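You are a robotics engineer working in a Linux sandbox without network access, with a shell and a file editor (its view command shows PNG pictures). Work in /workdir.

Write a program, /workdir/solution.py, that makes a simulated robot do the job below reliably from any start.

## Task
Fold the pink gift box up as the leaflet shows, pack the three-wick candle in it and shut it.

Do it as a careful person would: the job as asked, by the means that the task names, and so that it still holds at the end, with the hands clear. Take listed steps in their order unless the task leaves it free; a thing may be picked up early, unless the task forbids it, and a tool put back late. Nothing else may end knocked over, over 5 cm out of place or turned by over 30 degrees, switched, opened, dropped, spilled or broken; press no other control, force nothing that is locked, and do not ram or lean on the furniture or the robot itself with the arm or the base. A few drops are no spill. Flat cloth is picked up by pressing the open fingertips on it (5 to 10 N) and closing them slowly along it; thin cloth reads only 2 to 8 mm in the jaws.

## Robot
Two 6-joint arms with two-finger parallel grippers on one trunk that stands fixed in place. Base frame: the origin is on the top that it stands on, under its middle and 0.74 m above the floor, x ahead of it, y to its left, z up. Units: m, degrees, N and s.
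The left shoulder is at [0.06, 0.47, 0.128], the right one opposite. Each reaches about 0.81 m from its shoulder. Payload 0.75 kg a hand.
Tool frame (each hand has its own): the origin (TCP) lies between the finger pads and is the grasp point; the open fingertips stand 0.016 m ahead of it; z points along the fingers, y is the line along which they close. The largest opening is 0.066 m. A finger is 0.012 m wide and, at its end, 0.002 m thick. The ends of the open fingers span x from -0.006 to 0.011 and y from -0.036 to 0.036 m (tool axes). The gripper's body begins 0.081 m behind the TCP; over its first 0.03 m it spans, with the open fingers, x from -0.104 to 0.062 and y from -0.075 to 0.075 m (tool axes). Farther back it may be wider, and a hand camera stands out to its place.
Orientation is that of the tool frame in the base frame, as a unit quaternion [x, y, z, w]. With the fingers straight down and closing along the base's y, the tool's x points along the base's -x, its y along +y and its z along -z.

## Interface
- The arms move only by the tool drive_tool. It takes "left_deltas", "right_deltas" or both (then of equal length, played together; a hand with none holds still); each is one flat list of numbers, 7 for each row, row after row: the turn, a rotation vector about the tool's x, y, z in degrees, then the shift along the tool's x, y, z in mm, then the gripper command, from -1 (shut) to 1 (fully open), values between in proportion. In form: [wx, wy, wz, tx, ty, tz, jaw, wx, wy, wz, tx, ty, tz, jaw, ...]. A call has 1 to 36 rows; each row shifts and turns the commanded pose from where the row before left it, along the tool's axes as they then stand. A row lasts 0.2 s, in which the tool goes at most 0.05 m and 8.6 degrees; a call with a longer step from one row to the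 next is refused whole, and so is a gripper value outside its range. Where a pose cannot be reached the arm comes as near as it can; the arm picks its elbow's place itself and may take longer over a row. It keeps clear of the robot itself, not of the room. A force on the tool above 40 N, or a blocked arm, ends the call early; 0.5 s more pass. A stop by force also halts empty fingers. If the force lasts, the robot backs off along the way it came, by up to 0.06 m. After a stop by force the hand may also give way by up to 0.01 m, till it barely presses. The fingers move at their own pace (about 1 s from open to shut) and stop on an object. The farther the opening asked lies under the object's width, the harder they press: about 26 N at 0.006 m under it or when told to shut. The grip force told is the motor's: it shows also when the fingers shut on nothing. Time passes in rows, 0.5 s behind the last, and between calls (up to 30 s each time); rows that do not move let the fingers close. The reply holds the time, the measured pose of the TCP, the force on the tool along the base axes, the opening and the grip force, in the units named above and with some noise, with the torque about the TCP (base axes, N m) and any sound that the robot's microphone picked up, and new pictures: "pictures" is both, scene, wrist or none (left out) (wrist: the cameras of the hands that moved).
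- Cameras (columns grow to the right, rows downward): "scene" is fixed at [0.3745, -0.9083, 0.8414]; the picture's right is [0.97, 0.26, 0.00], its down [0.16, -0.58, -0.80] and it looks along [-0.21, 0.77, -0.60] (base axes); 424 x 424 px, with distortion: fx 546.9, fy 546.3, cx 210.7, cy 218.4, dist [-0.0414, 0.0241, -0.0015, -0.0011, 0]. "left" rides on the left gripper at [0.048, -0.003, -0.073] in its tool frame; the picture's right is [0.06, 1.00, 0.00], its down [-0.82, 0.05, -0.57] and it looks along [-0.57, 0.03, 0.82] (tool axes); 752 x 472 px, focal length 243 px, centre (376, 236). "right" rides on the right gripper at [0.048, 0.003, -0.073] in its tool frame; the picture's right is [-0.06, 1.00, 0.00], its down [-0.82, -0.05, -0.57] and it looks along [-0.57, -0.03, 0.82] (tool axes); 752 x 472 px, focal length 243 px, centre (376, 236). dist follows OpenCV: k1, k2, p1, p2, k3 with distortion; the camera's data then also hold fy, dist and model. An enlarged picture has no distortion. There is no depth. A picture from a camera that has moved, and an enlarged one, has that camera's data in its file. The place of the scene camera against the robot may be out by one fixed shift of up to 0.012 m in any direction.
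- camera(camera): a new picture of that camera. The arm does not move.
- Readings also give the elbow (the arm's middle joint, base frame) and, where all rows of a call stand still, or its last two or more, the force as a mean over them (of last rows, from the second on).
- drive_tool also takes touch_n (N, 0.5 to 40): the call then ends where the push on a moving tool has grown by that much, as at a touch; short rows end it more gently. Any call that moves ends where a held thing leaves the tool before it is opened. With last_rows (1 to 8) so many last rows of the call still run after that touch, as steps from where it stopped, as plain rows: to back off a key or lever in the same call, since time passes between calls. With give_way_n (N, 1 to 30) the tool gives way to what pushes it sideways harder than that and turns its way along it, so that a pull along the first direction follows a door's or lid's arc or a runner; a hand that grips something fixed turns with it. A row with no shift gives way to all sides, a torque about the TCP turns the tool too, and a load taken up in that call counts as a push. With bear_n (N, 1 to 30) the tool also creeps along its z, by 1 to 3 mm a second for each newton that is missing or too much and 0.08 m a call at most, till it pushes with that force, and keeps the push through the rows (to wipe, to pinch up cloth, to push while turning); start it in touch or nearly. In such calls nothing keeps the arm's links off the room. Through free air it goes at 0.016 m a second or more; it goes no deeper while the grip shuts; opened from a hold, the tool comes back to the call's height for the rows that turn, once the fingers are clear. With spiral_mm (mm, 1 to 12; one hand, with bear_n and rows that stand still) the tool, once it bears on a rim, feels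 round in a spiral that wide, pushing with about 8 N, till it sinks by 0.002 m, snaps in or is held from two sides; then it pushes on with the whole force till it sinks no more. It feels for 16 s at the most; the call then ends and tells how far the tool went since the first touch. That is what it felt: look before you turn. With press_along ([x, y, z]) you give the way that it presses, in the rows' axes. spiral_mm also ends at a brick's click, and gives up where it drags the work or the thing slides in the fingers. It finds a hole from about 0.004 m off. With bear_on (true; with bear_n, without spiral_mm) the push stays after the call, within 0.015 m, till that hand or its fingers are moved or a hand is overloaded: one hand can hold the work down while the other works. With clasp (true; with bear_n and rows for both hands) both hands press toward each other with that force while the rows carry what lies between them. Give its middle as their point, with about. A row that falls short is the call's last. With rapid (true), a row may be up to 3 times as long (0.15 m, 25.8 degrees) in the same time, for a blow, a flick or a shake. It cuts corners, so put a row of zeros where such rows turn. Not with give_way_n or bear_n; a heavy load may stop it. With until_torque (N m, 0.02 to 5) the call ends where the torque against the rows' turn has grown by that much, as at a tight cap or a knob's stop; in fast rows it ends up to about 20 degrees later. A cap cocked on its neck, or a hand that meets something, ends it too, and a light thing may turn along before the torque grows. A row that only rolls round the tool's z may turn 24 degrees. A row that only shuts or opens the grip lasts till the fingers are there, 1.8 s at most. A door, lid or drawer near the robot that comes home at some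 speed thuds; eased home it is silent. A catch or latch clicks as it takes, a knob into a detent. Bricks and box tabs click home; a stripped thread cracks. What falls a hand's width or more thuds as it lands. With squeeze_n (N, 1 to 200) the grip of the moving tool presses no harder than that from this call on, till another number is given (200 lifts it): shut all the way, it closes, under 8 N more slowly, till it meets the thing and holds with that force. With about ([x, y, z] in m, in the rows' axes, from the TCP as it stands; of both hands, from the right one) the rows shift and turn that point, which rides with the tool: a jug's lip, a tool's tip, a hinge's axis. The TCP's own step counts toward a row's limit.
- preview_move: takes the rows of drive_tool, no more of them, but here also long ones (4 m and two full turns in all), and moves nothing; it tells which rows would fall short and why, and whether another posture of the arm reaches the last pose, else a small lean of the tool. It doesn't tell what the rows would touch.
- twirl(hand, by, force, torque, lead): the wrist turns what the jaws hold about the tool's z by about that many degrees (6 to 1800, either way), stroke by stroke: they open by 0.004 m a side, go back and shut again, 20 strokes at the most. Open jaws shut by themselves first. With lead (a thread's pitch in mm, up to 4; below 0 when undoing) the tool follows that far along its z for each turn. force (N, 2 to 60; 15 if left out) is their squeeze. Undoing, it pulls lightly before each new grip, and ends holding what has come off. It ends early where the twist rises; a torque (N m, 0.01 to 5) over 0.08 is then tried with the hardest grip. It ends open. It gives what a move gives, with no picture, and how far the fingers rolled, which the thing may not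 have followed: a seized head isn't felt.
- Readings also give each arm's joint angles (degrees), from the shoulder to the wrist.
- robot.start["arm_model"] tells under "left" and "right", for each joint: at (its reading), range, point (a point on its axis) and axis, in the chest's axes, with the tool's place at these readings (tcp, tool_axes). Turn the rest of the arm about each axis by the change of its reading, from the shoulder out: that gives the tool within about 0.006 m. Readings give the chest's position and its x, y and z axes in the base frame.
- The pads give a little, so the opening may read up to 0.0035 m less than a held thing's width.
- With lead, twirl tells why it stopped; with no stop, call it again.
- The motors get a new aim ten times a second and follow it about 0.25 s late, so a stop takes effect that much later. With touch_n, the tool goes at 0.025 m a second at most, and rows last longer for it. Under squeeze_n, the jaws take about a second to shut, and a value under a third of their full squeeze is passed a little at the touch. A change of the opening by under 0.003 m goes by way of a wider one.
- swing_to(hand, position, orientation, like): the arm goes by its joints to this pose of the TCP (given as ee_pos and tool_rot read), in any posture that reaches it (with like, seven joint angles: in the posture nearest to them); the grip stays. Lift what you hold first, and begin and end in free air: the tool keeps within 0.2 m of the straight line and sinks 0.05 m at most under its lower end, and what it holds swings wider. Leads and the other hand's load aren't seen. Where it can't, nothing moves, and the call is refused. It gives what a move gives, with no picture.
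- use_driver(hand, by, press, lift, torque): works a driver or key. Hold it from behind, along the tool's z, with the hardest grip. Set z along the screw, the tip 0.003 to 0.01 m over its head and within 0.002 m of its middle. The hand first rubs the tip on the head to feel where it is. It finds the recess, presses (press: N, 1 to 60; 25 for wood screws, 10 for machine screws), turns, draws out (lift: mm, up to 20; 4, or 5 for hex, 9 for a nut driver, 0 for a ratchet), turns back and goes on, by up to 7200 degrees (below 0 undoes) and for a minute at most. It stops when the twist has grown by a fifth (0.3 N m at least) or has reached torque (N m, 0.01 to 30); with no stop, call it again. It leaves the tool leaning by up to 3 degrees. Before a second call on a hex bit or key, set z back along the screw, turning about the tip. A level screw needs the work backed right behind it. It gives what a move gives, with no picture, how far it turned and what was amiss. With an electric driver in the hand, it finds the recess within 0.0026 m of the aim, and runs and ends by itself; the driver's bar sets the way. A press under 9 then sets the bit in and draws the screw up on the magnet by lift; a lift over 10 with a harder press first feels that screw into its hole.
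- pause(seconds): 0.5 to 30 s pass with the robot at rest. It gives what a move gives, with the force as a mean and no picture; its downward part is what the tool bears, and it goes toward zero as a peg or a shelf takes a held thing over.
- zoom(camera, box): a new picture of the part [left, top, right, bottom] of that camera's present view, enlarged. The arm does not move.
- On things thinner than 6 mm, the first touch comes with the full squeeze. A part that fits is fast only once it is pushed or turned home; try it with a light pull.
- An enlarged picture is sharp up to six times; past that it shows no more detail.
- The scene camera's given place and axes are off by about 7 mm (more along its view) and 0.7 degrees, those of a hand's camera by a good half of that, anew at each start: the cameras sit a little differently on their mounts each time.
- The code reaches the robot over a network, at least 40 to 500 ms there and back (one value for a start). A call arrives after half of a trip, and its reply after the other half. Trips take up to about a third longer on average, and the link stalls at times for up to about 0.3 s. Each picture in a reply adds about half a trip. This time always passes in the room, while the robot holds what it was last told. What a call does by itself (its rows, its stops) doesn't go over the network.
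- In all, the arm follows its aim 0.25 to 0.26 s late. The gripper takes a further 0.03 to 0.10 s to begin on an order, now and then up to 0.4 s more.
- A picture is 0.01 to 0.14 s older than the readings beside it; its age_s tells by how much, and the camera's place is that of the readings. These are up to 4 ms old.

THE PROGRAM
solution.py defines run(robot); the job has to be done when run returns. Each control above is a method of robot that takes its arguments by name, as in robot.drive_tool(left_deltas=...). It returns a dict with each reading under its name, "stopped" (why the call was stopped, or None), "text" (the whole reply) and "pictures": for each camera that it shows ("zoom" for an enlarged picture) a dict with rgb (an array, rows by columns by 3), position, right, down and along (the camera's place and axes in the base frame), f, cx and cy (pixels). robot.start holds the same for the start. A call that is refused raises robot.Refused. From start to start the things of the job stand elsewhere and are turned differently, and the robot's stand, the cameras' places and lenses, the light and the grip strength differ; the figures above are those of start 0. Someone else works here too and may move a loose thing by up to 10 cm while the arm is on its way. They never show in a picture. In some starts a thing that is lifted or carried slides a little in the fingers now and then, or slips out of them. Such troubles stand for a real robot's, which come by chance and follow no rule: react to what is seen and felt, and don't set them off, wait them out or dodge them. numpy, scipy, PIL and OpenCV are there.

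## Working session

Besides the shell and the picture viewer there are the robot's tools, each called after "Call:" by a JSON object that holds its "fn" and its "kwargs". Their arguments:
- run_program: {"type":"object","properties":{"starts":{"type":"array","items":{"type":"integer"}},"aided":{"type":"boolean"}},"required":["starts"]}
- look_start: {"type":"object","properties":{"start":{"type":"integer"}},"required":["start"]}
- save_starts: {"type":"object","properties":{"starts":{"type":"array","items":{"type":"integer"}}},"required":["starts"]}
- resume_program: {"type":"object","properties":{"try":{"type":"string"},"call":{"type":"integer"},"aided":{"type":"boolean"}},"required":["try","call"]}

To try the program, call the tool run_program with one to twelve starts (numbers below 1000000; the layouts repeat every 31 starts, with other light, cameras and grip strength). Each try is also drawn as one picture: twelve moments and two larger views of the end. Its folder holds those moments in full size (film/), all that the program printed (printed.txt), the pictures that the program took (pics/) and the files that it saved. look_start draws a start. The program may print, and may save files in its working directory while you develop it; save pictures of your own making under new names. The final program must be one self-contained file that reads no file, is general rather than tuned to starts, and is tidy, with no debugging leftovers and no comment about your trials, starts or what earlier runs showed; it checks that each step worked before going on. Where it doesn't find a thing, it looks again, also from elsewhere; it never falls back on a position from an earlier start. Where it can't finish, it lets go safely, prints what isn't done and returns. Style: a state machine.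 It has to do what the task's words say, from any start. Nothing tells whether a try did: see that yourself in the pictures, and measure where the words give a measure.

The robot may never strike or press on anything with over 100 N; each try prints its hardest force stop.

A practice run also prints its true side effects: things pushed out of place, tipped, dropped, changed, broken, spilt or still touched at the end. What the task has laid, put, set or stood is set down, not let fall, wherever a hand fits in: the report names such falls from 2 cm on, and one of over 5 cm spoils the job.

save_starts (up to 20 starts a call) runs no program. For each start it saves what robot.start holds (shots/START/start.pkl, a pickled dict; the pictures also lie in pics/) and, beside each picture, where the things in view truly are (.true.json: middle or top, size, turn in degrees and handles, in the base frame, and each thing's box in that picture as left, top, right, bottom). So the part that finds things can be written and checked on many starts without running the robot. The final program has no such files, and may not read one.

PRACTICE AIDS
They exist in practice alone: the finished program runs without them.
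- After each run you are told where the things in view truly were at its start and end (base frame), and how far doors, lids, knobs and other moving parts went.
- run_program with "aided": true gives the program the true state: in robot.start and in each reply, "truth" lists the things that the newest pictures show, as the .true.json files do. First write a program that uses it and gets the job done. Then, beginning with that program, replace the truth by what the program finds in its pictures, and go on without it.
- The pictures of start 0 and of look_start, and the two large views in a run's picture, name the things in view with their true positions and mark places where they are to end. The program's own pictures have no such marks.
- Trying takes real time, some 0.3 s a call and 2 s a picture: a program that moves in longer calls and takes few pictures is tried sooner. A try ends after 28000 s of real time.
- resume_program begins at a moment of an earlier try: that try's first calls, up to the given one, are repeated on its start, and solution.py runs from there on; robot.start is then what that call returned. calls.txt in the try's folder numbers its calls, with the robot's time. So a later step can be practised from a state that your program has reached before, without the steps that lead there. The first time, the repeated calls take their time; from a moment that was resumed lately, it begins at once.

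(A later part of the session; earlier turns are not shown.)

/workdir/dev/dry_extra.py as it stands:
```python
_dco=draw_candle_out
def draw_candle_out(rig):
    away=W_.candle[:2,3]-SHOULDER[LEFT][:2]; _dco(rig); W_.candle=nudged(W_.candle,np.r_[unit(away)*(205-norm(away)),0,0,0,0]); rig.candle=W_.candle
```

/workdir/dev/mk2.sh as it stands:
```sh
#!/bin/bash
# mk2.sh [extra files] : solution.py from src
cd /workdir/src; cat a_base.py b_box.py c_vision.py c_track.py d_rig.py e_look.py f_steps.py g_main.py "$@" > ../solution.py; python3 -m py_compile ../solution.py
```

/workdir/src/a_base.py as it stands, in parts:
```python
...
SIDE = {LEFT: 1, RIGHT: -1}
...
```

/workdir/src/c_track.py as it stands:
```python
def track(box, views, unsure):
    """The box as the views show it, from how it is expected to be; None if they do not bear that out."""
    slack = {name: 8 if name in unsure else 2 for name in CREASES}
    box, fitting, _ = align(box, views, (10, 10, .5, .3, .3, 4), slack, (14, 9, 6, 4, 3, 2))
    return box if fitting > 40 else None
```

```bash
cd /workdir && cat src/c_vision.py src/z_debug.py dev/mkd.py
```

```text
# ------------------------------------------------------------------------------------------------------ vision

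def ramp(value, low, high):
    return np.clip((value - low) / (high - low), 0, 1)


def given_camera(picture):
    left, _, right = np.linalg.svd(np.column_stack([picture['right'], picture['down'], picture['along']]))
    return pose(left @ right, np.array(picture['position']) * 1000)


class View:
    """A picture, sorted by colour, with its camera's place and how far that may be off (mm, degrees)."""

    def __init__(self, picture, camera, slack):
        self.camera, self.slack = camera, np.repeat(slack, 3)
        self.focal, self.centre = picture['f'], vec(picture['cx'], picture['cy']) - .5
        self.rgb = cv2.GaussianBlur(picture['rgb'].astype('f4'), (0, 0), .6) + 4
        red, green, blue = np.log(self.rgb).transpose(2, 0, 1)
        magenta, lit = red + blue - 2 * green, ramp(self.rgb[..., 0], 45, 65)
        self.pink = ramp(magenta, .1, .22) * ramp(red - green, .08, .16) * ramp(blue - green, -.35, -.25) * lit
        self.wood = ramp(-magenta, .04, .12) * ramp(green - blue, .2, .3) * ramp(red - green, .03, .1) * lit
        self.wax = (ramp(blue - green, -.33, -.25) * ramp(-magenta, -.14, -.08) * ramp(green - red, -.22, -.16)
                    * ramp(self.rgb[..., 1], 105, 135))

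    def project(self, points):
        """Picture positions of points; far outside the picture for those behind the camera."""
        local = carry(inverse(self.camera), points)
        depth = local[..., 2:]
        return np.where(depth > 10, local[..., :2] / np.maximum(depth, 10) * self.focal + self.centre, -999)

    def shows(self, spots):
        return ((spots > 4) & (spots < np.array(self.pink.shape[::-1]) - 5)).all(-1)

    def read(self, layer, spots):
        """The layer's values at a table of picture positions."""
        return cv2.remap(layer, spots.astype('f4'), None, cv2.INTER_LINEAR)

    def across(self, points, along, outward):
        """For points on an edge: picture position, the edge's normal there, and pixels along it for a mm's shift."""
        spots = self.project(points)
        normal = unit(self.project(points + .1 * along) - spots) @ [[0, -1], [1, 0]]
        normal *= np.sign(((self.project(points + .1 * outward) - spots) * normal).sum(1))[:, None]
        local = carry(inverse(self.camera), points)
        gain = np.c_[normal, -(normal * local[:, :2]).sum(1) / local[:, 2]] * self.focal / local[:, 2:]
        return spots, normal, gain @ self.camera[:3, :3].T

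    def edges(self, inside, spots, normal, reach):
        """How far along each normal a patch of the layer inside ends in an edge, and how plain that edge is."""
        steps = np.arange(-reach - 3, reach + 3.1, .5)
        lines = spots[:, None] + normal[:, None] * steps[:, None]
        colour, patch = self.read(self.rgb, lines), self.read(inside, lines)
        slope = norm(colour[:, 7:-3] - colour[:, 3:-7], axis=2)
        before, here, after = slope[:, :-2], slope[:, 1:-1], slope[:, 2:]
        plain = (ramp(here / (norm(colour[:, 2:-10], axis=2) + 1), .03, .14) * patch[:, 2:-10]
                 * (.7 + .3 * ramp(patch[:, 2:-10] - patch[:, 9:-3], 0, .5))
                 * (here >= np.maximum(before, after)) * (colour[:, 12:, 0] > 3))
        best = np.arange(len(spots)), (plain * np.exp(-(steps[6:-6] / reach) ** 2 / 2)).argmax(1)
        shift = (after - before)[best] / (8 * here - 4 * before - 4 * after + 1e-3)[best]
        return steps[6:-6][best[1]] + np.clip(shift, -.25, .25), plain[best]


def seen_rims(box, view):
    """The points of the box's rims that the view should show: place, panel, and what View.across tells of them."""
    frames = box.panels()
    eye = np.einsum('kji,kj->ki', frames[:, :3, :3], view.camera[:3, 3] - frames[:, :3, 3])
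    fold = vec(180, *(box.angles[name] for name in CREASES))[RIM_CREASE]
    facing = unit(eye[RIM_PANEL] - RIM - 1.5 * Z)[:, 2]
    mitre = -np.sign(facing) * 1.5 * np.tan(rad(np.clip(fold, -100, 100)) / 2) * (RIM_CREASE > 0)
    flat = RIM + RIM_NORMAL * mitre[:, None] + np.outer(1.5 + 1.5 * np.sign(facing), Z)
    points = on_panels(frames[RIM_PANEL], flat)
    spots = view.project(points)
    index = np.flatnonzero((abs(fold) > 35) & (abs(facing) > .12) & view.shows(spots))
    local = (points[index] - frames[:, None, :3, 3]) @ frames[:, :3, :3]
    ray = eye[:, None] - local
    share = (1.5 - local[..., 2]) / np.where(ray[..., 2] == 0, 1e-9, ray[..., 2])
    hidden = (share > 0) & (share < 1) & (panel_at(local + ray * share[..., None]) == np.arange(len(NAMES))[:, None])
    index = index[~hidden.any(0)]
    axes = frames[RIM_PANEL[index], :3, :3]
    outward = np.einsum('nij,nj->ni', axes, RIM_NORMAL[index])
    return points[index], RIM_PANEL[index], *view.across(points[index], np.cross(axes[:, :, 2], outward), outward)


def robust_step(rows, misses, weights, reach, total, slack):
    """The step that best makes up for the misses, outliers apart, with total + step held within slack of zero.

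    Gives the step and the weight matrix of what the misses told about it.
    """
    step = np.zeros(len(slack))
    for width in (reach, reach / 2, reach / 3, reach / 4):
        weighed = rows.T * weights / (1 + ((misses - rows @ step) / max(width, .8)) ** 2)
        step = np.linalg.solve(weighed @ rows + np.diag(slack ** -2), weighed @ misses - total / slack ** 2)
    return step, weighed @ rows


def align(box, views, frame_slack, angle_slack, reaches):
    """Shifts the box, its creases and the cameras, each within its slack, until the rims lie on the edges seen.

    Gives the box, the number of rim points that fit, and the weight matrix of what the edges told.
    """
    slack = np.r_[frame_slack, [angle_slack.get(name, 1e-3) for name in CREASES], *(view.slack for view in views)]
    first = 6 + len(CREASES)
    total = np.zeros(len(slack))
    for reach in reaches:
        rows, misses, weights = [np.zeros((0, len(slack)))], [[]], [[]]
        frames = box.panels()[1:]
        axes, pivots = np.einsum('kij,kj->ki', frames[:, :3, :3], CREASE_AXIS[1:]), on_panels(frames, CREASE_POINT[1:])
        for k, view in enumerate(views):
            points, panel, spots, normal, gain = seen_rims(box, view)
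            if not len(points):
                continue
            miss, plain = view.edges(view.pink, spots, normal, reach)
            row = np.zeros((len(points), len(slack)))
            row[:, :6] = np.c_[gain, rad(np.cross(points - box.frame[:3, 3], gain))]
            row[:, 6:first] = rad((np.cross(points[:, None] - pivots, gain[:, None]) * axes).sum(2)) * TURNED_BY[panel]
            row[:, first + 6 * k:first + 6 * k + 6] = -np.c_[gain, rad(np.cross(points - view.camera[:3, 3], gain))]
            spread = np.hypot(.6, .5 * norm(gain, axis=1))
            rows.append(row / spread[:, None])
            misses.append(miss / spread)
            weights.append(plain ** 2 / 4)
        rows, misses, weights = np.vstack(rows), np.concatenate(misses), np.concatenate(weights)
        step, told = robust_step(rows, misses, weights, reach, total, slack)
        total += step
        fitting = int(((abs(misses - rows @ step) < 1.2) & (weights > .05)).sum())
        box = Box(nudged(box.frame, step[:6]), {name: box.angles[name] + step[6 + k] for k, name in enumerate(CREASES)})
        for k, view in enumerate(views):
            view.camera = nudged(view.camera, step[first + 6 * k:first + 6 * k + 6])
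    return box, fitting, told


def places_around(frame, reach, step, turn, turn_step):
    """A grid of frames on the table round the given one."""
    shifts = np.arange(-(reach // step), reach // step + 1) * step
    grid = np.stack(np.meshgrid(frame[0, 3] + shifts, frame[1, 3] + shifts), -1).reshape(-1, 2)
    turns = heading(frame) + np.arange(-(turn // turn_step), turn // turn_step + 1) * turn_step
    frames = np.repeat([place(0, 0, angle) for angle in turns], len(grid), 0)
    frames[:, :2, 3] = np.tile(grid, (len(turns), 1))
    return frames


def best_place(frames, points, weights, views, layers):
    """Of many frames, the one that puts the weighted points on the highest values of the views' layers."""
    scores = []
    for batch in np.array_split(frames, len(frames) // 500 + 1):
        spread = points @ batch[:, :3, :3].transpose(0, 2, 1) + batch[:, None, :3, 3]
        scores.append(sum(view.read(layer, view.project(spread)) @ weights for view, layer in zip(views, layers)))
    return frames[np.concatenate(scores).argmax()]


def search_box(box, views, reach, turn):
    """Finds the box, with its creases as they are, within reach and turn of where it is taken to be."""
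    points = Box(np.eye(4), box.angles).face_points()
    layers = [cv2.GaussianBlur(view.pink - view.wood, (0, 0), 2) for view in views]
    frame = box.frame
    for grid, some in (((reach, 16, turn, 8), points[::4]), ((16, 4, 8, 2), points[::2])):
        frame = best_place(places_around(frame, *grid), some, np.ones(len(some)), views, layers)
    return Box(frame, box.angles)


def oblong(length, width, spacing):
    """Points and normals round an oblong whose length lies along v."""
    return along_outline(vec((1, -1), (1, 1), (-1, 1), (-1, -1)) * (width / 2, length / 2), spacing)


WAX_RIM, WAX_NORMAL = oblong(CANDLE[0] - 8, CANDLE[1] - 8, 4)


def search_candle(near, views, reach):
    """The likeliest frame of the candle's top, which is a white oblong with a dark border, at the height of near."""
    inside, border = oblong(105, 30, 15)[0], oblong(128, 55, 15)[0]
    points = np.vstack([inside, border]) + Z * near[2, 3]
    weights = np.r_[np.full(len(inside), 1 / len(inside)), np.full(len(border), -1 / len(border))]
    layers = [cv2.GaussianBlur(view.wax, (0, 0), 1.5) for view in views]
    frame = near
    for grid in ((reach, 8, 90, 10), (10, 2, 10, 2)):
        frame = best_place(places_around(frame, *grid), points, weights, views, layers)
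    return nudged(frame, np.r_[Z * near[2, 3], 0, 0, 0])


def align_candle(top, views, slack):
    """Fits the frame of the candle's top to the edges seen; None if too little of it shows."""
    total, slack = np.zeros(6), vec(*slack)
    for reach in (22, 14, 9, 6, 4, 3, 2):
        points, outward = carry(top, WAX_RIM), WAX_NORMAL @ top[:3, :3].T
        rows, misses, weights, shown = [], [], [], []
        for view in views:
            spots, normal, gain = view.across(points, np.cross(top[:3, 2], outward), outward)
            miss, plain = view.edges(view.wax, spots, normal, reach)
            inside, outside = view.read(view.rgb[..., 2], spots + normal * (miss[:, None] + [[[-2]], [[1.5]]]))
            spread = np.hypot(.6, norm(gain, axis=1))
            rows.append(np.c_[gain, rad(np.cross(points - top[:3, 3], gain))] / spread[:, None])
            misses.append(miss / spread)
            weights.append(plain ** 2 * (outside < .8 * inside))
            shown.append(view.shows(spots))
        rows, misses, weights = np.vstack(rows), np.concatenate(misses), np.concatenate(weights)
        step = robust_step(rows, misses, weights, reach, total, slack)[0]
        total += step
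        top = nudged(top, step)
    fits = ((abs(misses - rows @ step) < 1.5) & (weights > .3)).reshape(len(views), -1).any(0)
    ends, sides = abs(WAX_NORMAL[:, 1]) > .5, [(WAX_NORMAL[:, 0] * sign > .5) & np.any(shown, 0) for sign in (1, -1)]
    return top if fits[ends].sum() > 6 and all(fits[side].sum() > max(6, .35 * side.sum()) for side in sides) else None


def finger_rims():
    """Points on the outline of the open fingers' ends as the hand's camera sees it, the way it runs, and outward."""
    upper, lower = vec(9.28, 33, 15.38), vec(-.17, 32.37, 13.82)
    samples = [[vector * (1, sign, 1) for vector in (start + way * t, way, outward)]
               for sign in (1, -1)
               for start, way, outward, ts in ((upper, vec(.208, .414, -1), X, np.linspace(3, 24, 12)),
                                               (upper, lower - upper, vec(0, -1, 0), np.linspace(.25, .75, 6)),
                                               (lower, vec(-.335, .085, -1), -Y, np.linspace(3, 45, 14)))
               for t in ts]
    return np.array(samples).transpose(1, 0, 2)


def true_mount(pictures, given):
    """Where a hand's camera sits in the tool frame, from the open fingers in its pictures."""
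    bright = np.quantile([picture['rgb'] for picture in pictures], .8, axis=0)
    view = View({**pictures[0], 'rgb': bright}, given, (0, 0))
    light = np.log(view.rgb.mean(2))
    dark = ramp(cv2.dilate(light, np.ones((13, 13))) - light, .15, .35)
    points, along, outward = finger_rims()
    normal = view.across(points, along, outward)[1]
    shifts = np.mgrid[-12:13, -12:13, -12:13].reshape(3, -1).T
    spots = view.project(points - shifts[:, None])
    contrast = view.read(light, spots + 2.5 * normal) - view.read(light, spots - 2.5 * normal)
    step = np.r_[shifts[np.clip(contrast, 0, .6).sum(1).argmax()], 0., 0, 0]

    def misses(step):
        view.camera = nudged(given, step)
        return np.r_[((view.project(points) - targets) * normal).sum(1) * plain * 2, step / (3, 3, 3, .3, .3, .3)]

    for reach in (6, 4, 3, 2):
        view.camera = nudged(given, step)
        spots, normal, _ = view.across(points, along, outward)
        miss, plain = view.edges(dark, spots, normal, reach)
        targets = spots + normal * miss[:, None]
        step = least_squares(misses, step, loss='soft_l1').x
    if np.mean((abs(miss) < .7) & (plain > .5)) < .8:
        raise Trouble("the fingers are not plain in the hand's camera")
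    return nudged(given, step)




# ==DEBUG==
import pickle, time, sys, traceback, base64
LOG = open('log.txt', 'w')
REC = open('rec.pkl', 'wb')
SNAP = open('snaps.pkl', 'wb')
OPT = dict(truth=False, stop=None, state=None, film=())
TN = {'front wall': 'front', 'back wall': 'back', 'lid': 'lid', 'tuck flap': 'tuck'}
for _a, _b in (('right', 'left'), ('left', 'right')):
    for _c, _d in (('front ear', 'front ear'), ('back ear', 'back ear'), ('lid wing', 'wing'), ('outer wall', 'outer'), ('wall top', 'top'), ('inner wall', 'inner')):
        TN[_a + ' ' + _c] = _b + ' ' + _d
class D: n = 0; t = 0; ang = {}; box = candle = None; g = None; fresh = {}; step = ''
def log(*a): print(f'[{D.n} {D.t:.0f}s]', *a, file=LOG, flush=True)
def short(k): return ''.join(w[0].upper() if w in HANDS else w[0] if len(k.split()) == 3 and w != 'ear' else w[:3] for w in k.split())
def angs(a, ref=None, lim=3): return ' '.join(f'{short(k)}={a[k]:.0f}' for k in a if abs(a[k] - (ref or FLAT)[k]) > lim)
def xyh(F): return np.round([*F[:2, 3], heading(F)], 1).tolist()
def tplace(t): return place(*np.array(t['centre'][:2]) * 1000, t['yaw'] - 90) if t else np.eye(4)
def take_truth(r):
    for t in r.get('truth') or ():
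        k = t['name'].replace('pink gift box ', '')
        if k in TN: D.ang[TN[k]] = t['now']; D.fresh[TN[k]] = D.n
        elif k == 'pink gift box': D.box = t
        elif 'candle' in k: D.candle = t
_call = Mover.call
def call(g, control, **k):
    if control == 'drive_tool' and 'pictures' not in k and any(f in D.step for f in OPT['film']): k['pictures'] = 'scene'; film = True
    else: film = False
    f = sys._getframe(1); names = []
    while f: names.append(f.f_code.co_name); f = f.f_back
    if control == 'drive_tool' and set(names) & set(OPT.get('split', '').split(',')) and 'glide' not in names and 'look' not in names and 'hold' not in names and 'let_go' not in names and names.count('call') < 2:
        keys = [x for x in k if x.endswith('_deltas')]; rows = int(OPT.get('rows', 3)) * 7
        for i in range(0, len(k[keys[0]]), rows):
            r = call(g, control, **{**k, 'pictures': 'wrist', **{x: k[x][i:i + rows] for x in keys}})
            log('        at', *[f'{h[0]}{g.reached(h).point.round().astype(int).tolist()}' for h in HANDS])
            if r['stopped']: break
        return r
    D.n += 1
    r = _call(g, control, **k); D.t = r.get('t', D.t); before = dict(D.ang); take_truth(r)
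    for c, p in (r.get('pictures') or {}).items(): p['file'] = f'{D.n:03d}_{c}'
    if r['stopped']: log('   STOP', sys._getframe(2).f_code.co_name, r['stopped'][:120])
    for line in r['text'].split('\n'):
        if 'heard' in line: log('  ', line[:100])
    if control in ('drive_tool', 'swing_to'):
        f = sys._getframe(1)
        while f and ('rig' not in f.f_locals or f.f_code.co_name[0] == '<'): f = f.f_back
        at = f and f'{f.f_code.co_name}:{f.f_lineno}'; moved = [h for h in HANDS if h + '_deltas' in k or k.get('hand') == h]
        pickle.dump(dict(kind='move', n=D.n, at=at, ang=dict(D.ang), tbox=D.box, tcandle=D.candle, frame=g.box and g.box.frame, hands={h: (a.tool(a.q), a.opening) for h, a in g.arms.items()}), REC)
        if control == 'drive_tool':
            box = xyh(tplace(D.box)); shifted = norm(np.subtract(box, getattr(D, 'lastbox', box))) > 1.9; D.lastbox = box
            log('     .', at, angs(D.ang, {**FLAT, **before}, 1.4), f'box{box}' if shifted else '', *[f"| {h[0]} g{g.arms[h].opening:.0f} e{(g.reached(h).point - g.now(h).point).round().astype(int).tolist()} F{np.round(r[h + '_ft_force']).astype(int).tolist()}".replace(', ', ',') for h in moved])
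    return r
Mover.call = call
_vinit = View.__init__
def vinit(v, picture, camera, slack): _vinit(v, picture, camera, slack); v.file = picture.get('file', '000_scene'); v.first = camera.copy()
View.__init__ = vinit
def record(kind, views, **k):
    g = D.g
    pickle.dump(dict(kind=kind, n=D.n, step=D.step, views=[(v.file, v.first, v.slack[::3], v.focal, v.centre + .5) for v in views], ang=dict(D.ang), fresh=dict(D.fresh), tbox=D.box, tcandle=D.candle,
                     candle=g.candle, packed=g.packed, holder=g.holder, hands={h: (a.tool(a.q), a.opening) for h, a in g.arms.items()}, **k), REC); REC.flush()
_track = track
def track(box, views, unsure, *a, **k):
    t0 = time.process_time(); prior = box
    if OPT['truth'] and D.ang:
        found = _track(box.bent({n: v for n, v in D.ang.items() if D.fresh[n] >= D.n - 4}), views, (), *a, **k)
        if found and D.box and (norm(offset(found.frame, tplace(D.box))[:2]) > 16 or abs(offset(found.frame, tplace(D.box))[5]) > 5): found = None
        if found: found = found.bent({n: v for n, v in D.ang.items() if D.fresh[n] >= D.n - 4})
    else: found = _track(box, views, unsure, *a, **k)
    record('track', views, frame=prior.frame, angles=dict(prior.angles), unsure=list(unsure), found=found and (found.frame, found.angles))
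    log('  track', len(views), 'prior', xyh(prior.frame), 'got', found and xyh(found.frame), 'true', xyh(tplace(D.box)), f'cpu {time.process_time() - t0:.1f}',
        '\n        true', angs(D.ang, {**FLAT, **getattr(D, 'told', {})}, 1.5), '| off', found and D.ang and angs({n: found.angles[n] - D.ang[n] for n in D.ang}, None, 3))
    D.told = dict(D.ang)
    return found
_alc = align_candle
def align_candle(top, views, *a, **k):
    found = _alc(top, views, *a, **k); record('candle', views, frame=top, found=found)
    log('  candle', 'got', found is not None and xyh(found), found is not None and round(found[2, 3]), 'true', D.candle and (xyh(tplace(D.candle)), D.candle['centre'][2], D.candle['tilt']))
    return found
_cal = Rig.calibrate
def calibrate(g, sightings, blanks):
    out = _cal(g, sightings, blanks)
    log('  calib', len(sightings), out[1].astype(int), xyh(out[0][-1]), 'true', xyh(tplace(D.box)), *[f'{h[0]} {deg(a.bias).round(1)} {a.shift.round(1)}' for h, a in g.arms.items()])
    return out
Rig.calibrate = calibrate
_next = next_step
def next_step(g):
    s = _next(g); D.step = ' '.join([s[0].__name__, *map(str, s[1:])]) if s else 'end'; log('==', D.step)
    st = {k: v for k, v in vars(g).items() if k not in ('robot', 'overview', 'arms', 'box', 'sightings')}
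    st.update(arms={h: {**vars(a), 'aim': vars(a.aim)} for h, a in g.arms.items()}, box=g.box and vars(g.box), sightings=[vars(x) for x in g.sightings],
              over=(g.overview.camera, g.overview.focal, g.overview.centre), n=D.n, ang=D.ang, fresh=D.fresh, step=D.step)
    pickle.dump(st, SNAP); SNAP.flush()
    D.steps = getattr(D, 'steps', 0) + 1
    if s and OPT['stop'] and OPT['stop'] in D.step or D.steps > int(OPT.get('steps', 999)): return None
    return s
_rinit = Rig.__init__
def rinit(g, robot):
    D.g = g
    if not OPT['state']:
        _rinit(g, robot); take_truth(robot.start); log('start', xyh(tplace(D.box)), 'candle', xyh(tplace(D.candle)), 'scene', g.given_scene[:3, 3].round()); return
    st = pickle.loads(base64.b64decode(OPT['state'])); D.n, D.ang, D.fresh = st.pop('n'), st.pop('ang'), st.pop('fresh'); st.pop('step')
    camera, focal, centre = st.pop('over'); g.overview = View(dict(rgb=np.zeros((424, 424, 3), 'u1'), f=focal, cx=centre[0] + .5, cy=centre[1] + .5), camera, (0, 0))
    vars(g).update(st); g.robot = robot; g.box = g.box and Box(**g.box); g.sightings = [Sighting(**x) for x in g.sightings]
    for h, v in list(g.arms.items()):
        a = g.arms[h] = Arm.__new__(Arm); vars(a).update(v); a.aim = Aim(**a.aim)
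    for k, v in OPT.get('attrs', {}).items(): vars(g).setdefault(k, v)
Rig.__init__ = rinit
_print = print
def print(*a, **k):
    if 'file' not in k: log('PRINT', *a)
    else: _print(*a, **k)
_run = run
def run(robot):
    try: _run(robot)
    except Exception: log('CRASH', traceback.format_exc())
    log('finished', angs(D.ang))
"mkd.py key=value ... [from=TRY:STEPTEXT[:k]] : debug build"
import sys,pickle,base64,glob,subprocess
subprocess.run(['/workdir/dev/mk2.sh','z_debug.py']); opt={}
for a in sys.argv[1:]:
    k,v=a.split('=',1)
    if k=='from':
        t,n=v.split(':'); d=glob.glob(f'/workdir/runs/{t}*')[0]; f=open(d+'/snaps.pkl','rb'); S={}
        while True:
            try: x=pickle.load(f); S[x['n']]=x
            except EOFError: break
        x=S[int(n)]; opt['state']=base64.b64encode(pickle.dumps(x)); print(d.split('/')[-1],x['n'],x['step'])
    else: opt[k]=v.split(',') if k=='film' else eval(v) if k=='attrs' else v
open('/workdir/solution.py','a').write(f'OPT.update({opt!r})\n')
```

```bash
cd /workdir && ls runs | tail -20; ls runs/072_start29/pics | head -40; cat dev/tr.sh dev/mont.py; cut -c1-170 runs/072_start29/log.txt | head -70
```

```text
065_start8
066_start8
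067_start11
067_start13
067_start17
067_start29
067_start6
067_start9
068_start0
068_start11
068_start13
068_start17
068_start29
068_start6
068_start8
068_start9
069_start29
070_start29
071_start29
072_start29
379_zoom.json
379_zoom.png
381_left.json
381_left.png
385_left.json
385_left.png
385_right.json
385_right.png
386_zoom.json
386_zoom.png
389_left.json
389_left.png
389_right.json
389_right.png
390_left.json
390_left.png
390_right.json
390_right.png
391_left.json
391_left.png
391_right.json
391_right.png
392_left.json
392_left.png
392_right.json
392_right.png
393_left.json
393_left.png
393_right.json
393_right.png
394_left.json
394_left.png
394_right.json
394_right.png
395_left.json
395_left.png
395_right.json
395_right.png
396_left.json
396_left.png
#!/bin/bash
# tr.sh RUN START FROM TO
awk -v a=$3 -v b=$4 '/^\[/{n=substr($1,2)+0} n>=a&&n<=b' /workdir/runs/$1_start$2/log.txt | sed 's/  */ /g; s/^\[\([0-9]*\) [0-9]*s\]/\1/; s/\.0,/,/g; s/\.0\]/]/g; s/ cpu [0-9.]*//' | grep -v "^ true *| off *$" | cut -c1-${5:-170}
import sys,glob
from PIL import Image,ImageDraw
def mont(fs,cols,w,out='/workdir/pics/m1.png'):
    ims=[Image.open(f).convert('RGB') for f in fs]
    ims=[im.resize((w,int(im.height*w/im.width)),Image.LANCZOS) for im in ims]
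    rows=[ims[i:i+cols] for i in range(0,len(ims),cols)]
    W=Image.new('RGB',(w*cols,sum(max(i.height for i in r) for r in rows)))
    y=0;k=0
    for r in rows:
        for i,im in enumerate(r):
            W.paste(im,(i*w,y)); ImageDraw.Draw(W).text((i*w+3,y+3),fs[k].split('/')[-1][:-4],fill=(0,255,0));k+=1
        y+=max(i.height for i in r)
    W.save(out)
if __name__=='__main__':
    cols=int(sys.argv[1]);w=int(sys.argv[2]); mont(sys.argv[3:],cols,w)
[325 0s] == fold_wing right
[327 689s]      . hold:1110   | l g66 e[0,2,-5] F[-1,1,-1]
[327 689s]   track 1 prior [215.5, -6.5, -0.1] got [216.1, -13.3, -0.2] true [223.0, -6.0, -1.0] cpu 0.0 
        true Rfear=89 fro=86 Rout=89 Rtop=89 Lfear=89 Rinn=90 Rbear=89 Lout=89 bac=86 Linn=92 Ltop=87 Lbear=89 | off 
[328 691s]      . hold:1111   | l g28 e[-1,0,-4] F[0,0,4]
[329 693s]      . hold:1112  box[221.0, -6.0, 0.0] | l g2 e[-2,0,-6] F[8,-14,4]
[330 694s]      . hold:1120   | l g2 e[-2,0,-5] F[2,-2,8]
[331 695s]      . hold:1121   | l g2 e[-2,0,-6] F[1,-2,9] | r g66 e[0,1,-3] F[5,3,-1]
[332 695s]   track 3 prior [215.5, -6.5, -0.1] got [213.5, -7.9, 0.6] true [221.0, -6.0, 0.0] cpu 0.2 
        true  | off 
[334 702s]      . overfold_wing:1518   | r g15 e[0,0,4] F[-2,-10,0]
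[335 704s]      . overfold_wing:1519 Rwin=5 lid=4  | l g2 e[-2,0,-6] F[6,-3,11] | r g15 e[-14,65,-14] F[-4,-7,0]
[335 704s]         at l[54, 21, 27] r[-74, 110, 97]
[335 704s]         at l[54, 21, 27] r[-74, 110, 97]
[336 705s]      . overfold_wing:1519 bac=88 Rwin=14 lid=7  | l g2 e[-3,0,-5] F[13,-11,14] | r g20 e[-2,63,-11] F[0,3,4]
[336 705s]         at l[53, 20, 28] r[-62, 108, 100]
[336 705s]         at l[53, 20, 28] r[-62, 108, 100]
[337 707s]      . overfold_wing:1519 bac=92 lid=10  | l g2 e[-4,0,-5] F[7,-2,16] | r g29 e[5,56,-10] F[-2,0,6]
[337 707s]         at l[52, 21, 28] r[-55, 102, 101]
[337 707s]         at l[52, 21, 28] r[-55, 102, 101]
[338 708s]      . overfold_wing:1519 Rwin=20 lid=16  | l g2 e[-4,0,-5] F[6,-2,11] | r g36 e[9,48,-10] F[-6,-12,2]
[338 708s]         at l[52, 21, 28] r[-51, 94, 101]
[338 708s]         at l[52, 21, 28] r[-51, 94, 101]
[339 710s]      . overfold_wing:1519 Rwin=26 lid=17 box[221.0, -4.0, 0.0] | l g2 e[-2,1,-5] F[2,6,11] | r g38 e[8,36,-10] F[-10,-22,4]
[339 710s]         at l[54, 22, 28] r[-52, 82, 101]
[339 710s]         at l[54, 22, 28] r[-52, 82, 101]
[340 712s]      . overfold_wing:1519 Rwin=13 box[223.0, -3.0, 0.0] | l g2 e[0,3,-6] F[1,3,12] | r g37 e[5,23,-7] F[-6,-14,3]
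[340 712s]         at l[56, 23, 27] r[-55, 69, 104]
[340 712s]         at l[56, 23, 27] r[-55, 69, 104]
[341 713s]      . overfold_wing:1519 Rwin=16 lid=15  | l g2 e[0,3,-6] F[-2,8,10] | r g32 e[5,13,-5] F[-3,-10,2]
[341 713s]         at l[57, 23, 27] r[-55, 58, 106]
[341 713s]         at l[57, 23, 27] r[-55, 58, 106]
[342 715s]      . overfold_wing:1519   | l g2 e[0,3,-6] F[-4,12,6] | r g26 e[5,7,-3] F[-3,-9,2]
[342 715s]         at l[56, 24, 27] r[-55, 52, 109]
[342 715s]         at l[56, 24, 27] r[-55, 52, 109]
[343 716s]      . overfold_wing:1519 lid=10  | l g2 e[0,3,-6] F[-3,11,7] | r g17 e[2,3,0] F[-2,-10,2]
[343 716s]         at l[56, 24, 27] r[-58, 49, 111]
[343 716s]         at l[56, 24, 27] r[-58, 49, 111]
[344 718s]      . overfold_wing:1519 Rwin=12 lid=8  | l g2 e[0,3,-6] F[-2,10,7] | r g13 e[0,1,1] F[-1,-11,1]
[344 718s]         at l[56, 24, 27] r[-60, 46, 112]
[344 718s]         at l[56, 24, 27] r[-60, 46, 112]
[345 721s]      . leave_wing:1526 Rwin=16 lid=12 box[227.0, -6.0, 3.0] | r g43 e[-3,0,0] F[1,9,-3]
[346 723s]      . leave_wing:1528 Rwin=10 lid=6  | r g44 e[0,1,2] F[-8,-6,-1]
[348 728s]      . fold_wing:1533   | l g2 e[1,3,-6] F[-1,4,8] | r g66 e[-2,2,-4] F[-2,0,-4]
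[349 728s]   track 3 prior [213.5, -7.9, 0.6] got [219.6, -7.2, 3.5] true [226.0, -6.0, 3.0] cpu 0.2 
        true fro=90 bac=91 Rwin=10 lid=6 | off 
[349 728s] == fold_wing right
[349 728s] PRINT The candle is packed and the box is shut.
[349 728s] finished Rfear=89 fro=90 Rout=90 Rtop=89 Lfear=90 Rinn=90 Rbear=90 Lout=90 bac=91 Linn=92 Ltop=87 Lbear=89 Rwin=10 lid=6
```

```bash
cd /workdir && cat dev/e24.py; cat dev/dry2.py | head -80
```

```text
FAKE=lambda g:'Fake' in type(g.robot).__name__
def seat(g,h):
    X,S=tools(g,h); a=Aim((8,82.5,57),lean(16,0,270),0); X(90,90,90)
    g.swing(h,a.by(25,30,70)); g.move(h,a.by(0,0,10))
    for f in(5,10,14): g.go(h,a.but(f=np.array([0,0,-f])),step=4,pictures='scene'); S(f"seat {f} {g.r[h+'_ft_force']}")
    log(g.r['text'][-300:]); leave(g,h,50,(30,60,30)); look(g); S('seated')
def candle(g):
    c=g.candle; F=g.F; g.F=place(c['centre'][0]*1000,c['centre'][1]*1000,(c['yaw']+0)%180-90); a=Aim((0,0,16),lean(0,0,270),66)
    g.swing(L,a.by(0,0,120)); g.move(L,a.by(0,0,40),a); g.go(L,a.but(gap=0),step=40); log('candle',g.r['left_opening'])
    g.go(L,a.but(gap=0).by(0,0,80),step=14); g.F=F; b=Aim((0,0,23),lean(8,0,270),0)
    g.go(L,b.by(30,170,72),b.by(25,0,68),b.by(0,0,62),b.by(0,0,10),step=14,turn=5,pictures='scene'); g.show(L,'over','back lid')
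    g.go(L,b.by(0,0,-1),step=4); g.go(L,b.but(gap=59),step=20,pictures='scene'); g.show(L,'set','back lid'); log(app(inv(F),np.array(g.candle['centre'])*1000),g.candle['yaw'])
    b=b.but(gap=59); g.go(L,b.by(4,0,30),b.by(20,0,60),b.by(40,150,90),step=14); look(g)
def lid_frame(g,tip=0):
    "from the coordinates of an upright lid to those of the box"
    return folded({'back':min(g.ang['back'],90),'lid':tip})['lid']@inv(folded({'back':90})['lid'])
def on_wing(b,gap=None,s=33,off=0):
    p=np.array([-54+s*sin(b)-(2+off)*cos(b),77+s*cos(b)+(2+off)*sin(b),100]); gap=np.interp(b,(0,90,180),(16,6,3))+max(0,p[0]+54) if gap is None else gap
    return Aim(p-[gap/2,0,0],lean(0,np.interp(b,(0,150),(34,54)),270),gap)
def wing(g,h,keep):
    H=lid_frame(g); P=lambda *x,**k:on_wing(*x,**k).into(H); name='wing'+TAG[h]; S=lambda t:g.show(h,t,'wing lid back tuck')
    a=P(0,s=36,off=12); g.swing(h,a.by(70,60,40)); g.move(h,a.by(0,45,15),a)
    for bb in((0,25,50,75,95),(115,135,155)):
        g.expect(**{name:bb[-1]}); w=[P(b) for b in bb]; g.work(h,*[x.but(f=2*np.array([cos(b),-sin(b),0])*(b<120)) for x,b in zip(w,bb)],step=8,pictures='scene'); S(bb[-1])
    g.expect(**{name:178}); g.go(h,P(178).but(gap=0),step=6,pictures='scene'); S('flat')
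    if not keep: unwing(g,h,H)
def unwing(g,h,H):
    P=lambda *x,**k:on_wing(*x,**k).into(H); g.expect(**{'wing'+TAG[h]:94})
    g.go(h,P(160,s=30),P(130,s=36),P(100,s=38),P(90,s=38,off=14),step=10); g.go(h,P(90,s=38,off=40).by(0,10,25),P(90,s=38,off=60).by(60,20,40),pictures='scene'); g.show(h,'off','wing lid back tuck')
def on_tuck(a,rel,r=30,off=0,gap=None):
    "upright lid; the front finger on the tuck, the other behind the lid"
    p=np.array([-54+r*sin(a)-(1.5+off)*cos(a),8,159.2+r*cos(a)+(1.5+off)*sin(a)]); y=np.array([cos(rel),0,-sin(rel)])
    gap=max(16,(p[0]+55.5)/y[0]+np.interp(a,(80,110),(5,0))) if gap is None else gap
    return Aim(p-y*gap/2,Ry(rad(rel))@lean(0,18,90),gap)
def shut(g,h):
    o=OTHER[h]; S=lambda t:g.show(h,t,'wing lid back tuck front'); T0=15; H=lid_frame(g,T0)
    g.expect(lid=T0); g.go(o,on_wing(178).but(gap=0).into(H),step=6,turn=3)
    P=lambda *x,**k:on_tuck(*x,**k).into(H)
    a=P(0,-15,36,14); g.swing(h,a.by(40,110,50)); g.move(h,a.by(0,40,40),a)
    for aa in(((0,-15,35),(25,-15,34),(50,-18,33)),((75,-24,32),(95,-30,31),(110,-34,30))):
        g.expect(tuck=aa[-1][0]); g.go(h,*[P(*x) for x in aa],step=7,pictures='scene'); S(aa[-1])
    unwing(g,o,H); S('alone')
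    for tt in((30,45,55),(64,70,74)):
        g.expect(lid=tt[-1]); g.go(h,*[on_tuck(110,-36).into(lid_frame(g,t)) for t in tt],step=7,turn=3,pictures='scene'); S(tt[-1])
    a=g.now(h); y=a.M[:,1]*np.sign(a.M[0,1]); a=a.but(gap=a.gap+16,p=a.p+8*y); g.go(h,a,a.by(0,0,45),step=12,pictures='scene'); S('open')
    M=lean(0,15,200); Q=lambda t,f=0,off=0:poke(np.array([-54+(90)*sin(t),0,54.5+90*cos(t)])+(1.5+off)*np.array([-cos(t),0,sin(t)]),M,(cos(t),0,-sin(t)),f)
    g.move(h,Q(65,0,25)); g.expect(lid=90,tuck=90); g.go(h,Q(72,1),Q(82,3),Q(92,6),step=5,pictures='scene'); S('pressed'); leave(g,h,60,(0,200,40)); look(g); S('done')
def finish(g):
    for h in(L,R): seat(g,h)
    candle(g); grab(g,L); wing(g,R,True); let_go(g,L); g.go(L,Aim((60,170,130),lean(0,30,270),30)); wing(g,L,False); shut(g,L); g.zoomat((0,0,40),130)
def run(robot):
    g=resume(robot); look(g); g.expect(**{**g.ang,'bearR':90}); g.go(R,g.now(R).by(20,90,40))
    if not FAKE(g) and g.ang['outerL']<85: return
    finish(g)
"""dry run of solution.py with ideal vision: python3 dry2.py START [call numbers to draw] [v]"""
import sys,os,itertools,pickle,json
exec(open('/workdir/solution.py').read().split('# ==DEBUG==')[0])
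from scipy.spatial import ConvexHull
LO=rad([-175,-104,2,-175,-105,-175]); HI=rad([175,70,178,175,126,175])
def bx(x,y,z): return np.array(list(itertools.product(x,y,z)),float)
def pieces(g):
    P={'rail':bx((-17,20),(-75,75),(-73,-100)),'cam':bx((20,62),(-12,12),(-71,-92)),'motor':bx((-38,28),(-30,30),(-100,-132)),
       'd405':np.array([(x,y,z) for y in(-25,25) for x,z in((-102,-95),(-113,-118),(-72,-138),(-38,-132),(-38,-114),(-58,-114))],float),'wrist':bx((-40,20),(-32,32),(-132,-220))}
    for s in(1,-1): P['f+' if s>0 else 'f-']=np.vstack([bx(x,(s*(g/2+a),s*(g/2+b)),(z,)) for x,a,b,z in(((-1,10),0,1.5,16),((-19,20),5,24,-36),((-25,28),7,26,-52),((-18,20),7,26,-73))])
    return P
_c={}
def model(g):
    g=round(g)
    if g not in _c:
        o={}
        for k,V in pieces(g).items():
            H=ConvexHull(V); E={tuple(sorted((t[i],t[i-1]))) for t in H.simplices for i in range(3)}
            S=np.vstack([np.linspace(V[a],V[b],int(norm(V[a]-V[b])/10)+2) for a,b in E]); o[k]=(V,H.equations,S,H.simplices)
        _c[g]=o
    return _c[g]
def fill(line):
    c=np.array(line,'f4'); lo=c.min(0); hi=c.max(0); G=[p for p in itertools.product(np.arange(lo[0],hi[0],6),np.arange(lo[1],hi[1],6)) if cv2.pointPolygonTest(c,(float(p[0]),float(p[1])),False)>0]
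    E=np.vstack([np.linspace(a,b,int(norm(a-b)/4)+2) for a,b in zip(c,np.roll(c,1,0))]); Q=np.vstack([E]+([G] if G else [])); return np.c_[Q,np.full(len(Q),1.5)]
PTS={k:fill(v[3]) for k,v in PANELS.items()}
CPT=np.array([(u,v,z) for u in np.linspace(-26,26,6) for v in np.linspace(-62,62,13) for z in(0,-17)])
def dist(eq,P): return (P@eq[:,:3].T+eq[:,3]).max(1).min()
def draw(st,box,views=((0,20),(90,10),(0,90)),c=(0,0,70),sc=.8,n=480):
    tris=[]; F=box.frame
    for k,T in zip(NAMES,folded(box.angles)): tris.append((carry(T,np.c_[PANELS[k][3],np.full(len(PANELS[k][3]),1.5)]),(230,150,170)))
    tris.append((carry(inverse(F)@W_.candle,bx((-26,26),(-62,62),(0,))[[0,1,3,2]]),(250,250,200)))
    tris.append((carry(inverse(F),[(50*cos(a),50*sin(a),25) for a in range(0,360,30)]),(90,90,90)))
    for h,(T,g) in st.items():
        for k,(V,eq,S,sx) in model(g).items():
            W=carry(inverse(F)@T,V); tris+=[(W[t],(90,140,220) if h==LEFT else (110,200,110)) for t in sx]
    out=[]
    for az,el in views:
        d=np.array([cos(az)*cos(el),sin(az)*cos(el),sin(el)]); r=np.array([-sin(az),cos(az),0]); up=np.cross(d,r); im=np.full((n,n,3),255,'u1'); zb=np.full((n,n),-1e9); YY,XX=np.mgrid[:n,:n]
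        for W,col in tris:
            Q=np.c_[(W-c)@r*sc+n/2,n/2-(W-c)@up*sc,W@d]; m=np.zeros((n,n),'u1'); cv2.fillPoly(m,[Q[:,:2].round().astype('i4')],1); m=m>0
            if not m.any(): continue
            a=np.linalg.lstsq(np.c_[Q[:,:2],np.ones(len(Q))],Q[:,2],rcond=None)[0]; z=np.clip(a[0]*XX[m]+a[1]*YY[m]+a[2],Q[:,2].min(),Q[:,2].max()); N=np.linalg.svd(W-W.mean(0))[2][2]
            ok=z>zb[m]; ys,xs=YY[m][ok],XX[m][ok]; zb[ys,xs]=z[ok]; im[ys,xs]=np.array(col)*(.5+.5*abs(N@unit(d+up*.7+r*.4)))
        out.append(im)
    return np.hstack(out)
class World: pass
W_=World()
class Fake:
    class Refused(Exception): pass
    def __init__(s,k):
        s.start=pickle.load(open(f'/workdir/shots/{k}/start.pkl','rb')); s.n=0; s.ims=[]; s.t=0
        for t in json.load(open(f'/workdir/shots/{k}/pics/000_scene.true.json'))['things']:
            if t['name']=='pink gift box': W_.box=place(*np.array(t['centre'][:2])*1000,t['yaw']-90)
            if 'candle' in t['name']: W_.candle=pose(origin=(0,0,34))@place(*np.array(t['centre'][:2])*1000,t['yaw']-90)
        W_.held=None
def where():
    f=sys._getframe(2); o=[]
    while f and f.f_code.co_name!='run':
        if 'rig' in f.f_locals and f.f_code.co_name[0]!='<': o.append(f'{f.f_code.co_name}:{f.f_lineno}')
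        f=f.f_back
    return '>'.join(o[::-1])
def report(bad,kind):
    if bad: print(f'#{fake.n} {kind} {where()}',' '.join(f'{k}={v:.0f}' for k,v in sorted(bad.items(),key=lambda x:x[1])[:4]))
def thebox(g): return Box(W_.box,g.box.angles if g.box else FLAT)
def against(g,h,T,gap,note,lim,P=None):
    B=thebox(g).panels()
    for k,p in enumerate(NAMES):
        Q=carry(inverse(T)@B[k],PTS[p])
        for k,(V,eq,S,_) in model(gap).items(): note(f'{h[0]}:{k}/{p}',dist(eq,Q)-1.5,lim)
def room(h,T,gap,note,lim,fingers):
    for k,(V,eq,S,_) in model(gap).items():
        W=carry(T,S); note(f'{h[0]}:{k}/mast',(np.hypot(W[:,0],W[:,1])-np.where(W[:,2]<90,55,30)).min(),20)
        for hh in HANDS: note(f'{h[0]}:{k}/base',np.maximum(norm(W[:,:2]-SHOULDER[hh][:2],axis=1)-np.where(W[:,2]<12,100,np.where(W[:,2]<85,66,55)),W[:,2]-200).min(),10)
        if 'zone' in sys.argv and len(G0[0].blanks)>1 and 'candle' not in where(): ZONE.append(W[W[:,2]<46])
        if fingers or k[0]!='f': note(f'{h[0]}:{k}/table',W[:,2].min(),lim)
        if W_.held!=h and not any(n in where() for n in('take_candle','park_candle','pack_candle')): note(f'{h[0]}:{k}/candle',dist(eq,carry(inverse(T)@W_.candle,CPT)),8)
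def between(T,G,note,lim):
    D=inverse(T[LEFT])@T[RIGHT]
    if norm(D[:3,3])<380:
        for a,(_,eq,_,_) in model(G[LEFT]).items():
```

```bash
cd /workdir && P=runs/072_start29/pics; python3 dev/mont.py 3 500 $P/389_right.png $P/391_right.png $P/392_right.png $P/393_right.png $P/394_right.png $P/396_right.png
```

```text
(no output)
```

View /workdir/pics/m1.png

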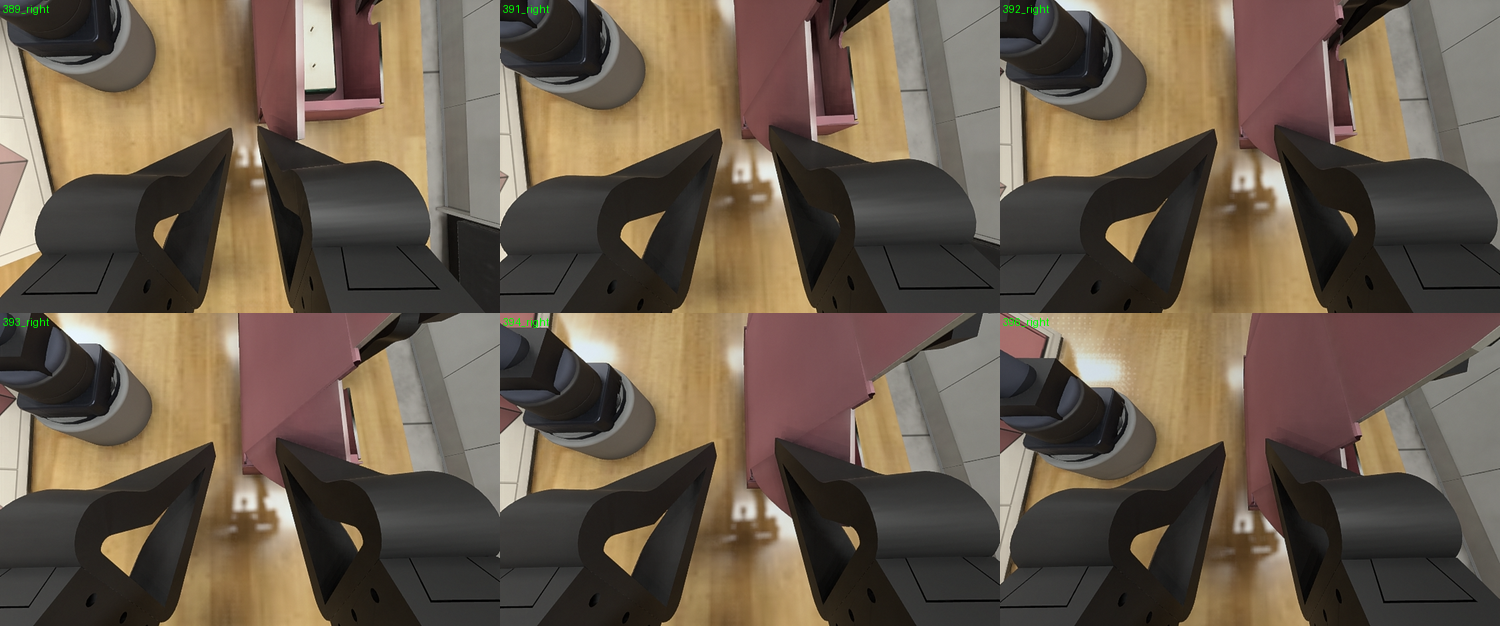

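```bash
cd /workdir
cat dev/ed.py; sed -n 80,200p dev/dry2.py; grep -n "mass\|weight\|kg" -r shots/0/pics/000_scene.true.json | head -3
```

```text
def sub(path, old, new):
    s=open(path).read(); assert s.count(old)==1,(path,old[:60],s.count(old)); open(path,'w').write(s.replace(old,new))
def between(path, a, b, new):
    s=open(path).read(); i=s.index(a); j=s.index(b,i) if b else len(s); open(path,'w').write(s[:i]+new+s[j:])
F='/workdir/src/f_steps.py'; G='/workdir/src/g_main.py'; L='/workdir/src/e_look.py'; R='/workdir/src/d_rig.py'; V='/workdir/src/c_vision.py'; T='/workdir/src/c_track.py'
        for a,(_,eq,_,_) in model(G[LEFT]).items():
            for b,(_,_,S,_) in model(G[RIGHT]).items(): note(f'L{a}/R{b}',dist(eq,carry(D,S)),lim)
def noter():
    bad={}
    def note(k,v,lim):
        if v<lim: bad[k]=min(v,bad.get(k,1e9))
    return bad,note
def limits(h,q,note):
    for j in range(6): note(f'{h[0]}:lim{j+1}',deg(min(q[j]-LO[j],HI[j]-q[j])),8)
    note(h[0]+':elbow',-deg(q[2]),-150); note(h[0]+':straight',deg(q[2]),40); note(h[0]+':sing',abs(deg(q[4])),12)
def sync(g,h):
    a=g.arms[h]; a.q=a.goal; a.reading=a.command; gap=a.aim.gap
    a.opening=59 if gap==40 and 'flip_ear' in where() else max(gap,2)
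    if gap<1 and 'shut_lid' in where(): a.opening=5
    tool=a.tool(a.q)
    if gap<1 and 'take_candle' in where() and W_.held is None: W_.held=h; W_.rel=inverse(tool)@W_.candle
    if W_.held==h:
        W_.candle=tool@W_.rel
        if gap<1: a.opening=50
        else: W_.held=None
def show(g):
    if str(fake.n) in sys.argv[2:]: fake.ims.append(draw({h:(a.tool(a.q),a.aim.gap) for h,a in g.arms.items()},thebox(g)))
def call(g,control,**k):
    if control=='drive_tool': fake.t+=.2*max(len(k.get(h+'_deltas',[]))/7 for h in HANDS)+.9
    else: fake.t+=2.5
    g.heard="click"
    return {'text':'','stopped':None,'pictures':{}}
Mover.call=call
_swing=Mover.swing
def swing(g,h,aim,**k):
    a=g.arms[h].q; _swing(g,h,aim,**k); b=g.arms[h].goal; fake.n+=1; bad,note=noter(); o=OTHER[h]; gap=g.arms[h].aim.gap; limits(h,b,note)
    bad.pop(h[0]+':sing',0)
    for t in np.linspace(0,1,14):
        T=forward(h,a+(b-a)*t); against(g,h,T,gap,note,14); room(h,T,gap,note,20,True); between({h:T,o:forward(o,g.arms[o].q)},{h:gap,o:g.arms[o].aim.gap},note,20)
    sync(g,h); report(bad,'SWING'); show(g)
    if 'q' in sys.argv: print('   swing',fake.n,where(),h,deg(b).round())
Mover.swing=swing
_play=Mover.play
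def play(g,ways,free=False,**kw):
    n=max(len(w) for w in ways.values()); bad,note=noter(); qa={h:a.goal for h,a in g.arms.items()}; fake.n+=1; riding=sys._getframe(1).f_code.co_name=='ride' and W_.held is None
    if riding: W_.box=g.frame
    for i in range(n):
        A={h:ways[h][min(i,len(ways[h])-1)] if h in ways else g.arms[h].aim for h in HANDS}; T={h:A[h].tool() for h in HANDS}
        for h in ways:
            q=nearest_posture(h,T[h],qa[h]); note(h[0]+':jump',-deg(abs(q-qa[h]).max()),-16); qa[h]=q; limits(h,q,note)
            room(h,T[h],A[h].gap,note,12,False)
            if W_.held==h:
                C=T[h]@W_.rel; B=thebox(g).panels(); eq=ConvexHull(bx((-26,26),(-62,62),(0,-34))).equations
                for k,p in enumerate(NAMES[1:],1):
                    if B[k][2,2]<.99: note(f'candle/{p}',dist(eq,carry(inverse(C)@B[k],PTS[p]))-1.5,8)
        between(T,{h:A[h].gap for h in HANDS},note,15)
        if (free or W_.held) and i<n-1:
            for h in ways: against(g,h,T[h],A[h].gap,note,2 if free else 12)
        if i==n-1:
            B=thebox(g).panels()
            for h in ways:
                for k,p in enumerate(NAMES):
                    Q=carry(inverse(T[h])@B[k],PTS[p])
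                    for k,(V,eq,S,_) in model(A[h].gap).items():
                        if k[0]!='f': note(f'{h[0]}:{k}/{p}',dist(eq,Q)-1.5,8)
    r=_play(g,ways,**kw)
    for h in ways: sync(g,h)
    report(bad,'move'); show(g)
    if 'q' in sys.argv: print('   play',fake.n,where(),*[(h,deg(qa[h]).round()) for h in ways])
    return r
Mover.play=play
Rig.hand_views=lambda g,hands:[]
Rig.hand_pictures=lambda g,hands:{h:None for h in hands}
Rig.scene_view=lambda g,*a,**k:None
def survey(g,tour):
    x,y=g.box.frame[:2,3]; g.frame=place(np.clip(x,200,240),np.clip(y,-60,60),0)
    for aim in tour: g.go_both({h:aim for h in HANDS},step=35,free=True)
    g.rest(*HANDS); g.blanks.append(W_.box); g.believe(Box(W_.box,g.box.angles))
Rig.survey=survey
search_box=lambda box,*a:Box(W_.box,box.angles)
def track(box,views,unsure,*a,**k): fake.t+=3; return Box(W_.box,box.angles)
search_candle=align_candle=lambda *a,**k:W_.candle
if os.path.exists('/workdir/dev/dry_extra.py'): exec(open('/workdir/dev/dry_extra.py').read())
_next=next_step
ZONE=[];G0=[0]
def next_step(g,*a):
    G0[0]=g
    if len(g.blanks)>1: P=thebox(g).face_points(); ZONE.append(P[P[:,2]<46])
    s=_next(g,*a)
    if s and 's' in sys.argv: print('--',s[0].__name__,*s[1:],'t',round(fake.t))
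    if s and 'early' in sys.argv and s[0] is flip_ear: return None
    return s
if __name__=='__main__':
    fake=Fake(int(sys.argv[1])); run(fake); print('calls',fake.n,'time',round(fake.t))
    if fake.ims: cv2.imwrite('/workdir/pics/m1.png',np.vstack(fake.ims)[...,::-1])
    if 'zone' in sys.argv:
        P=np.vstack(ZONE)
        for x in range(-100,400,20):
            Q=P[(P[:,0]>=x)&(P[:,0]<x+20)]
            if len(Q): print(x,Q[:,1].min().round(),Q[:,1].max().round())
```

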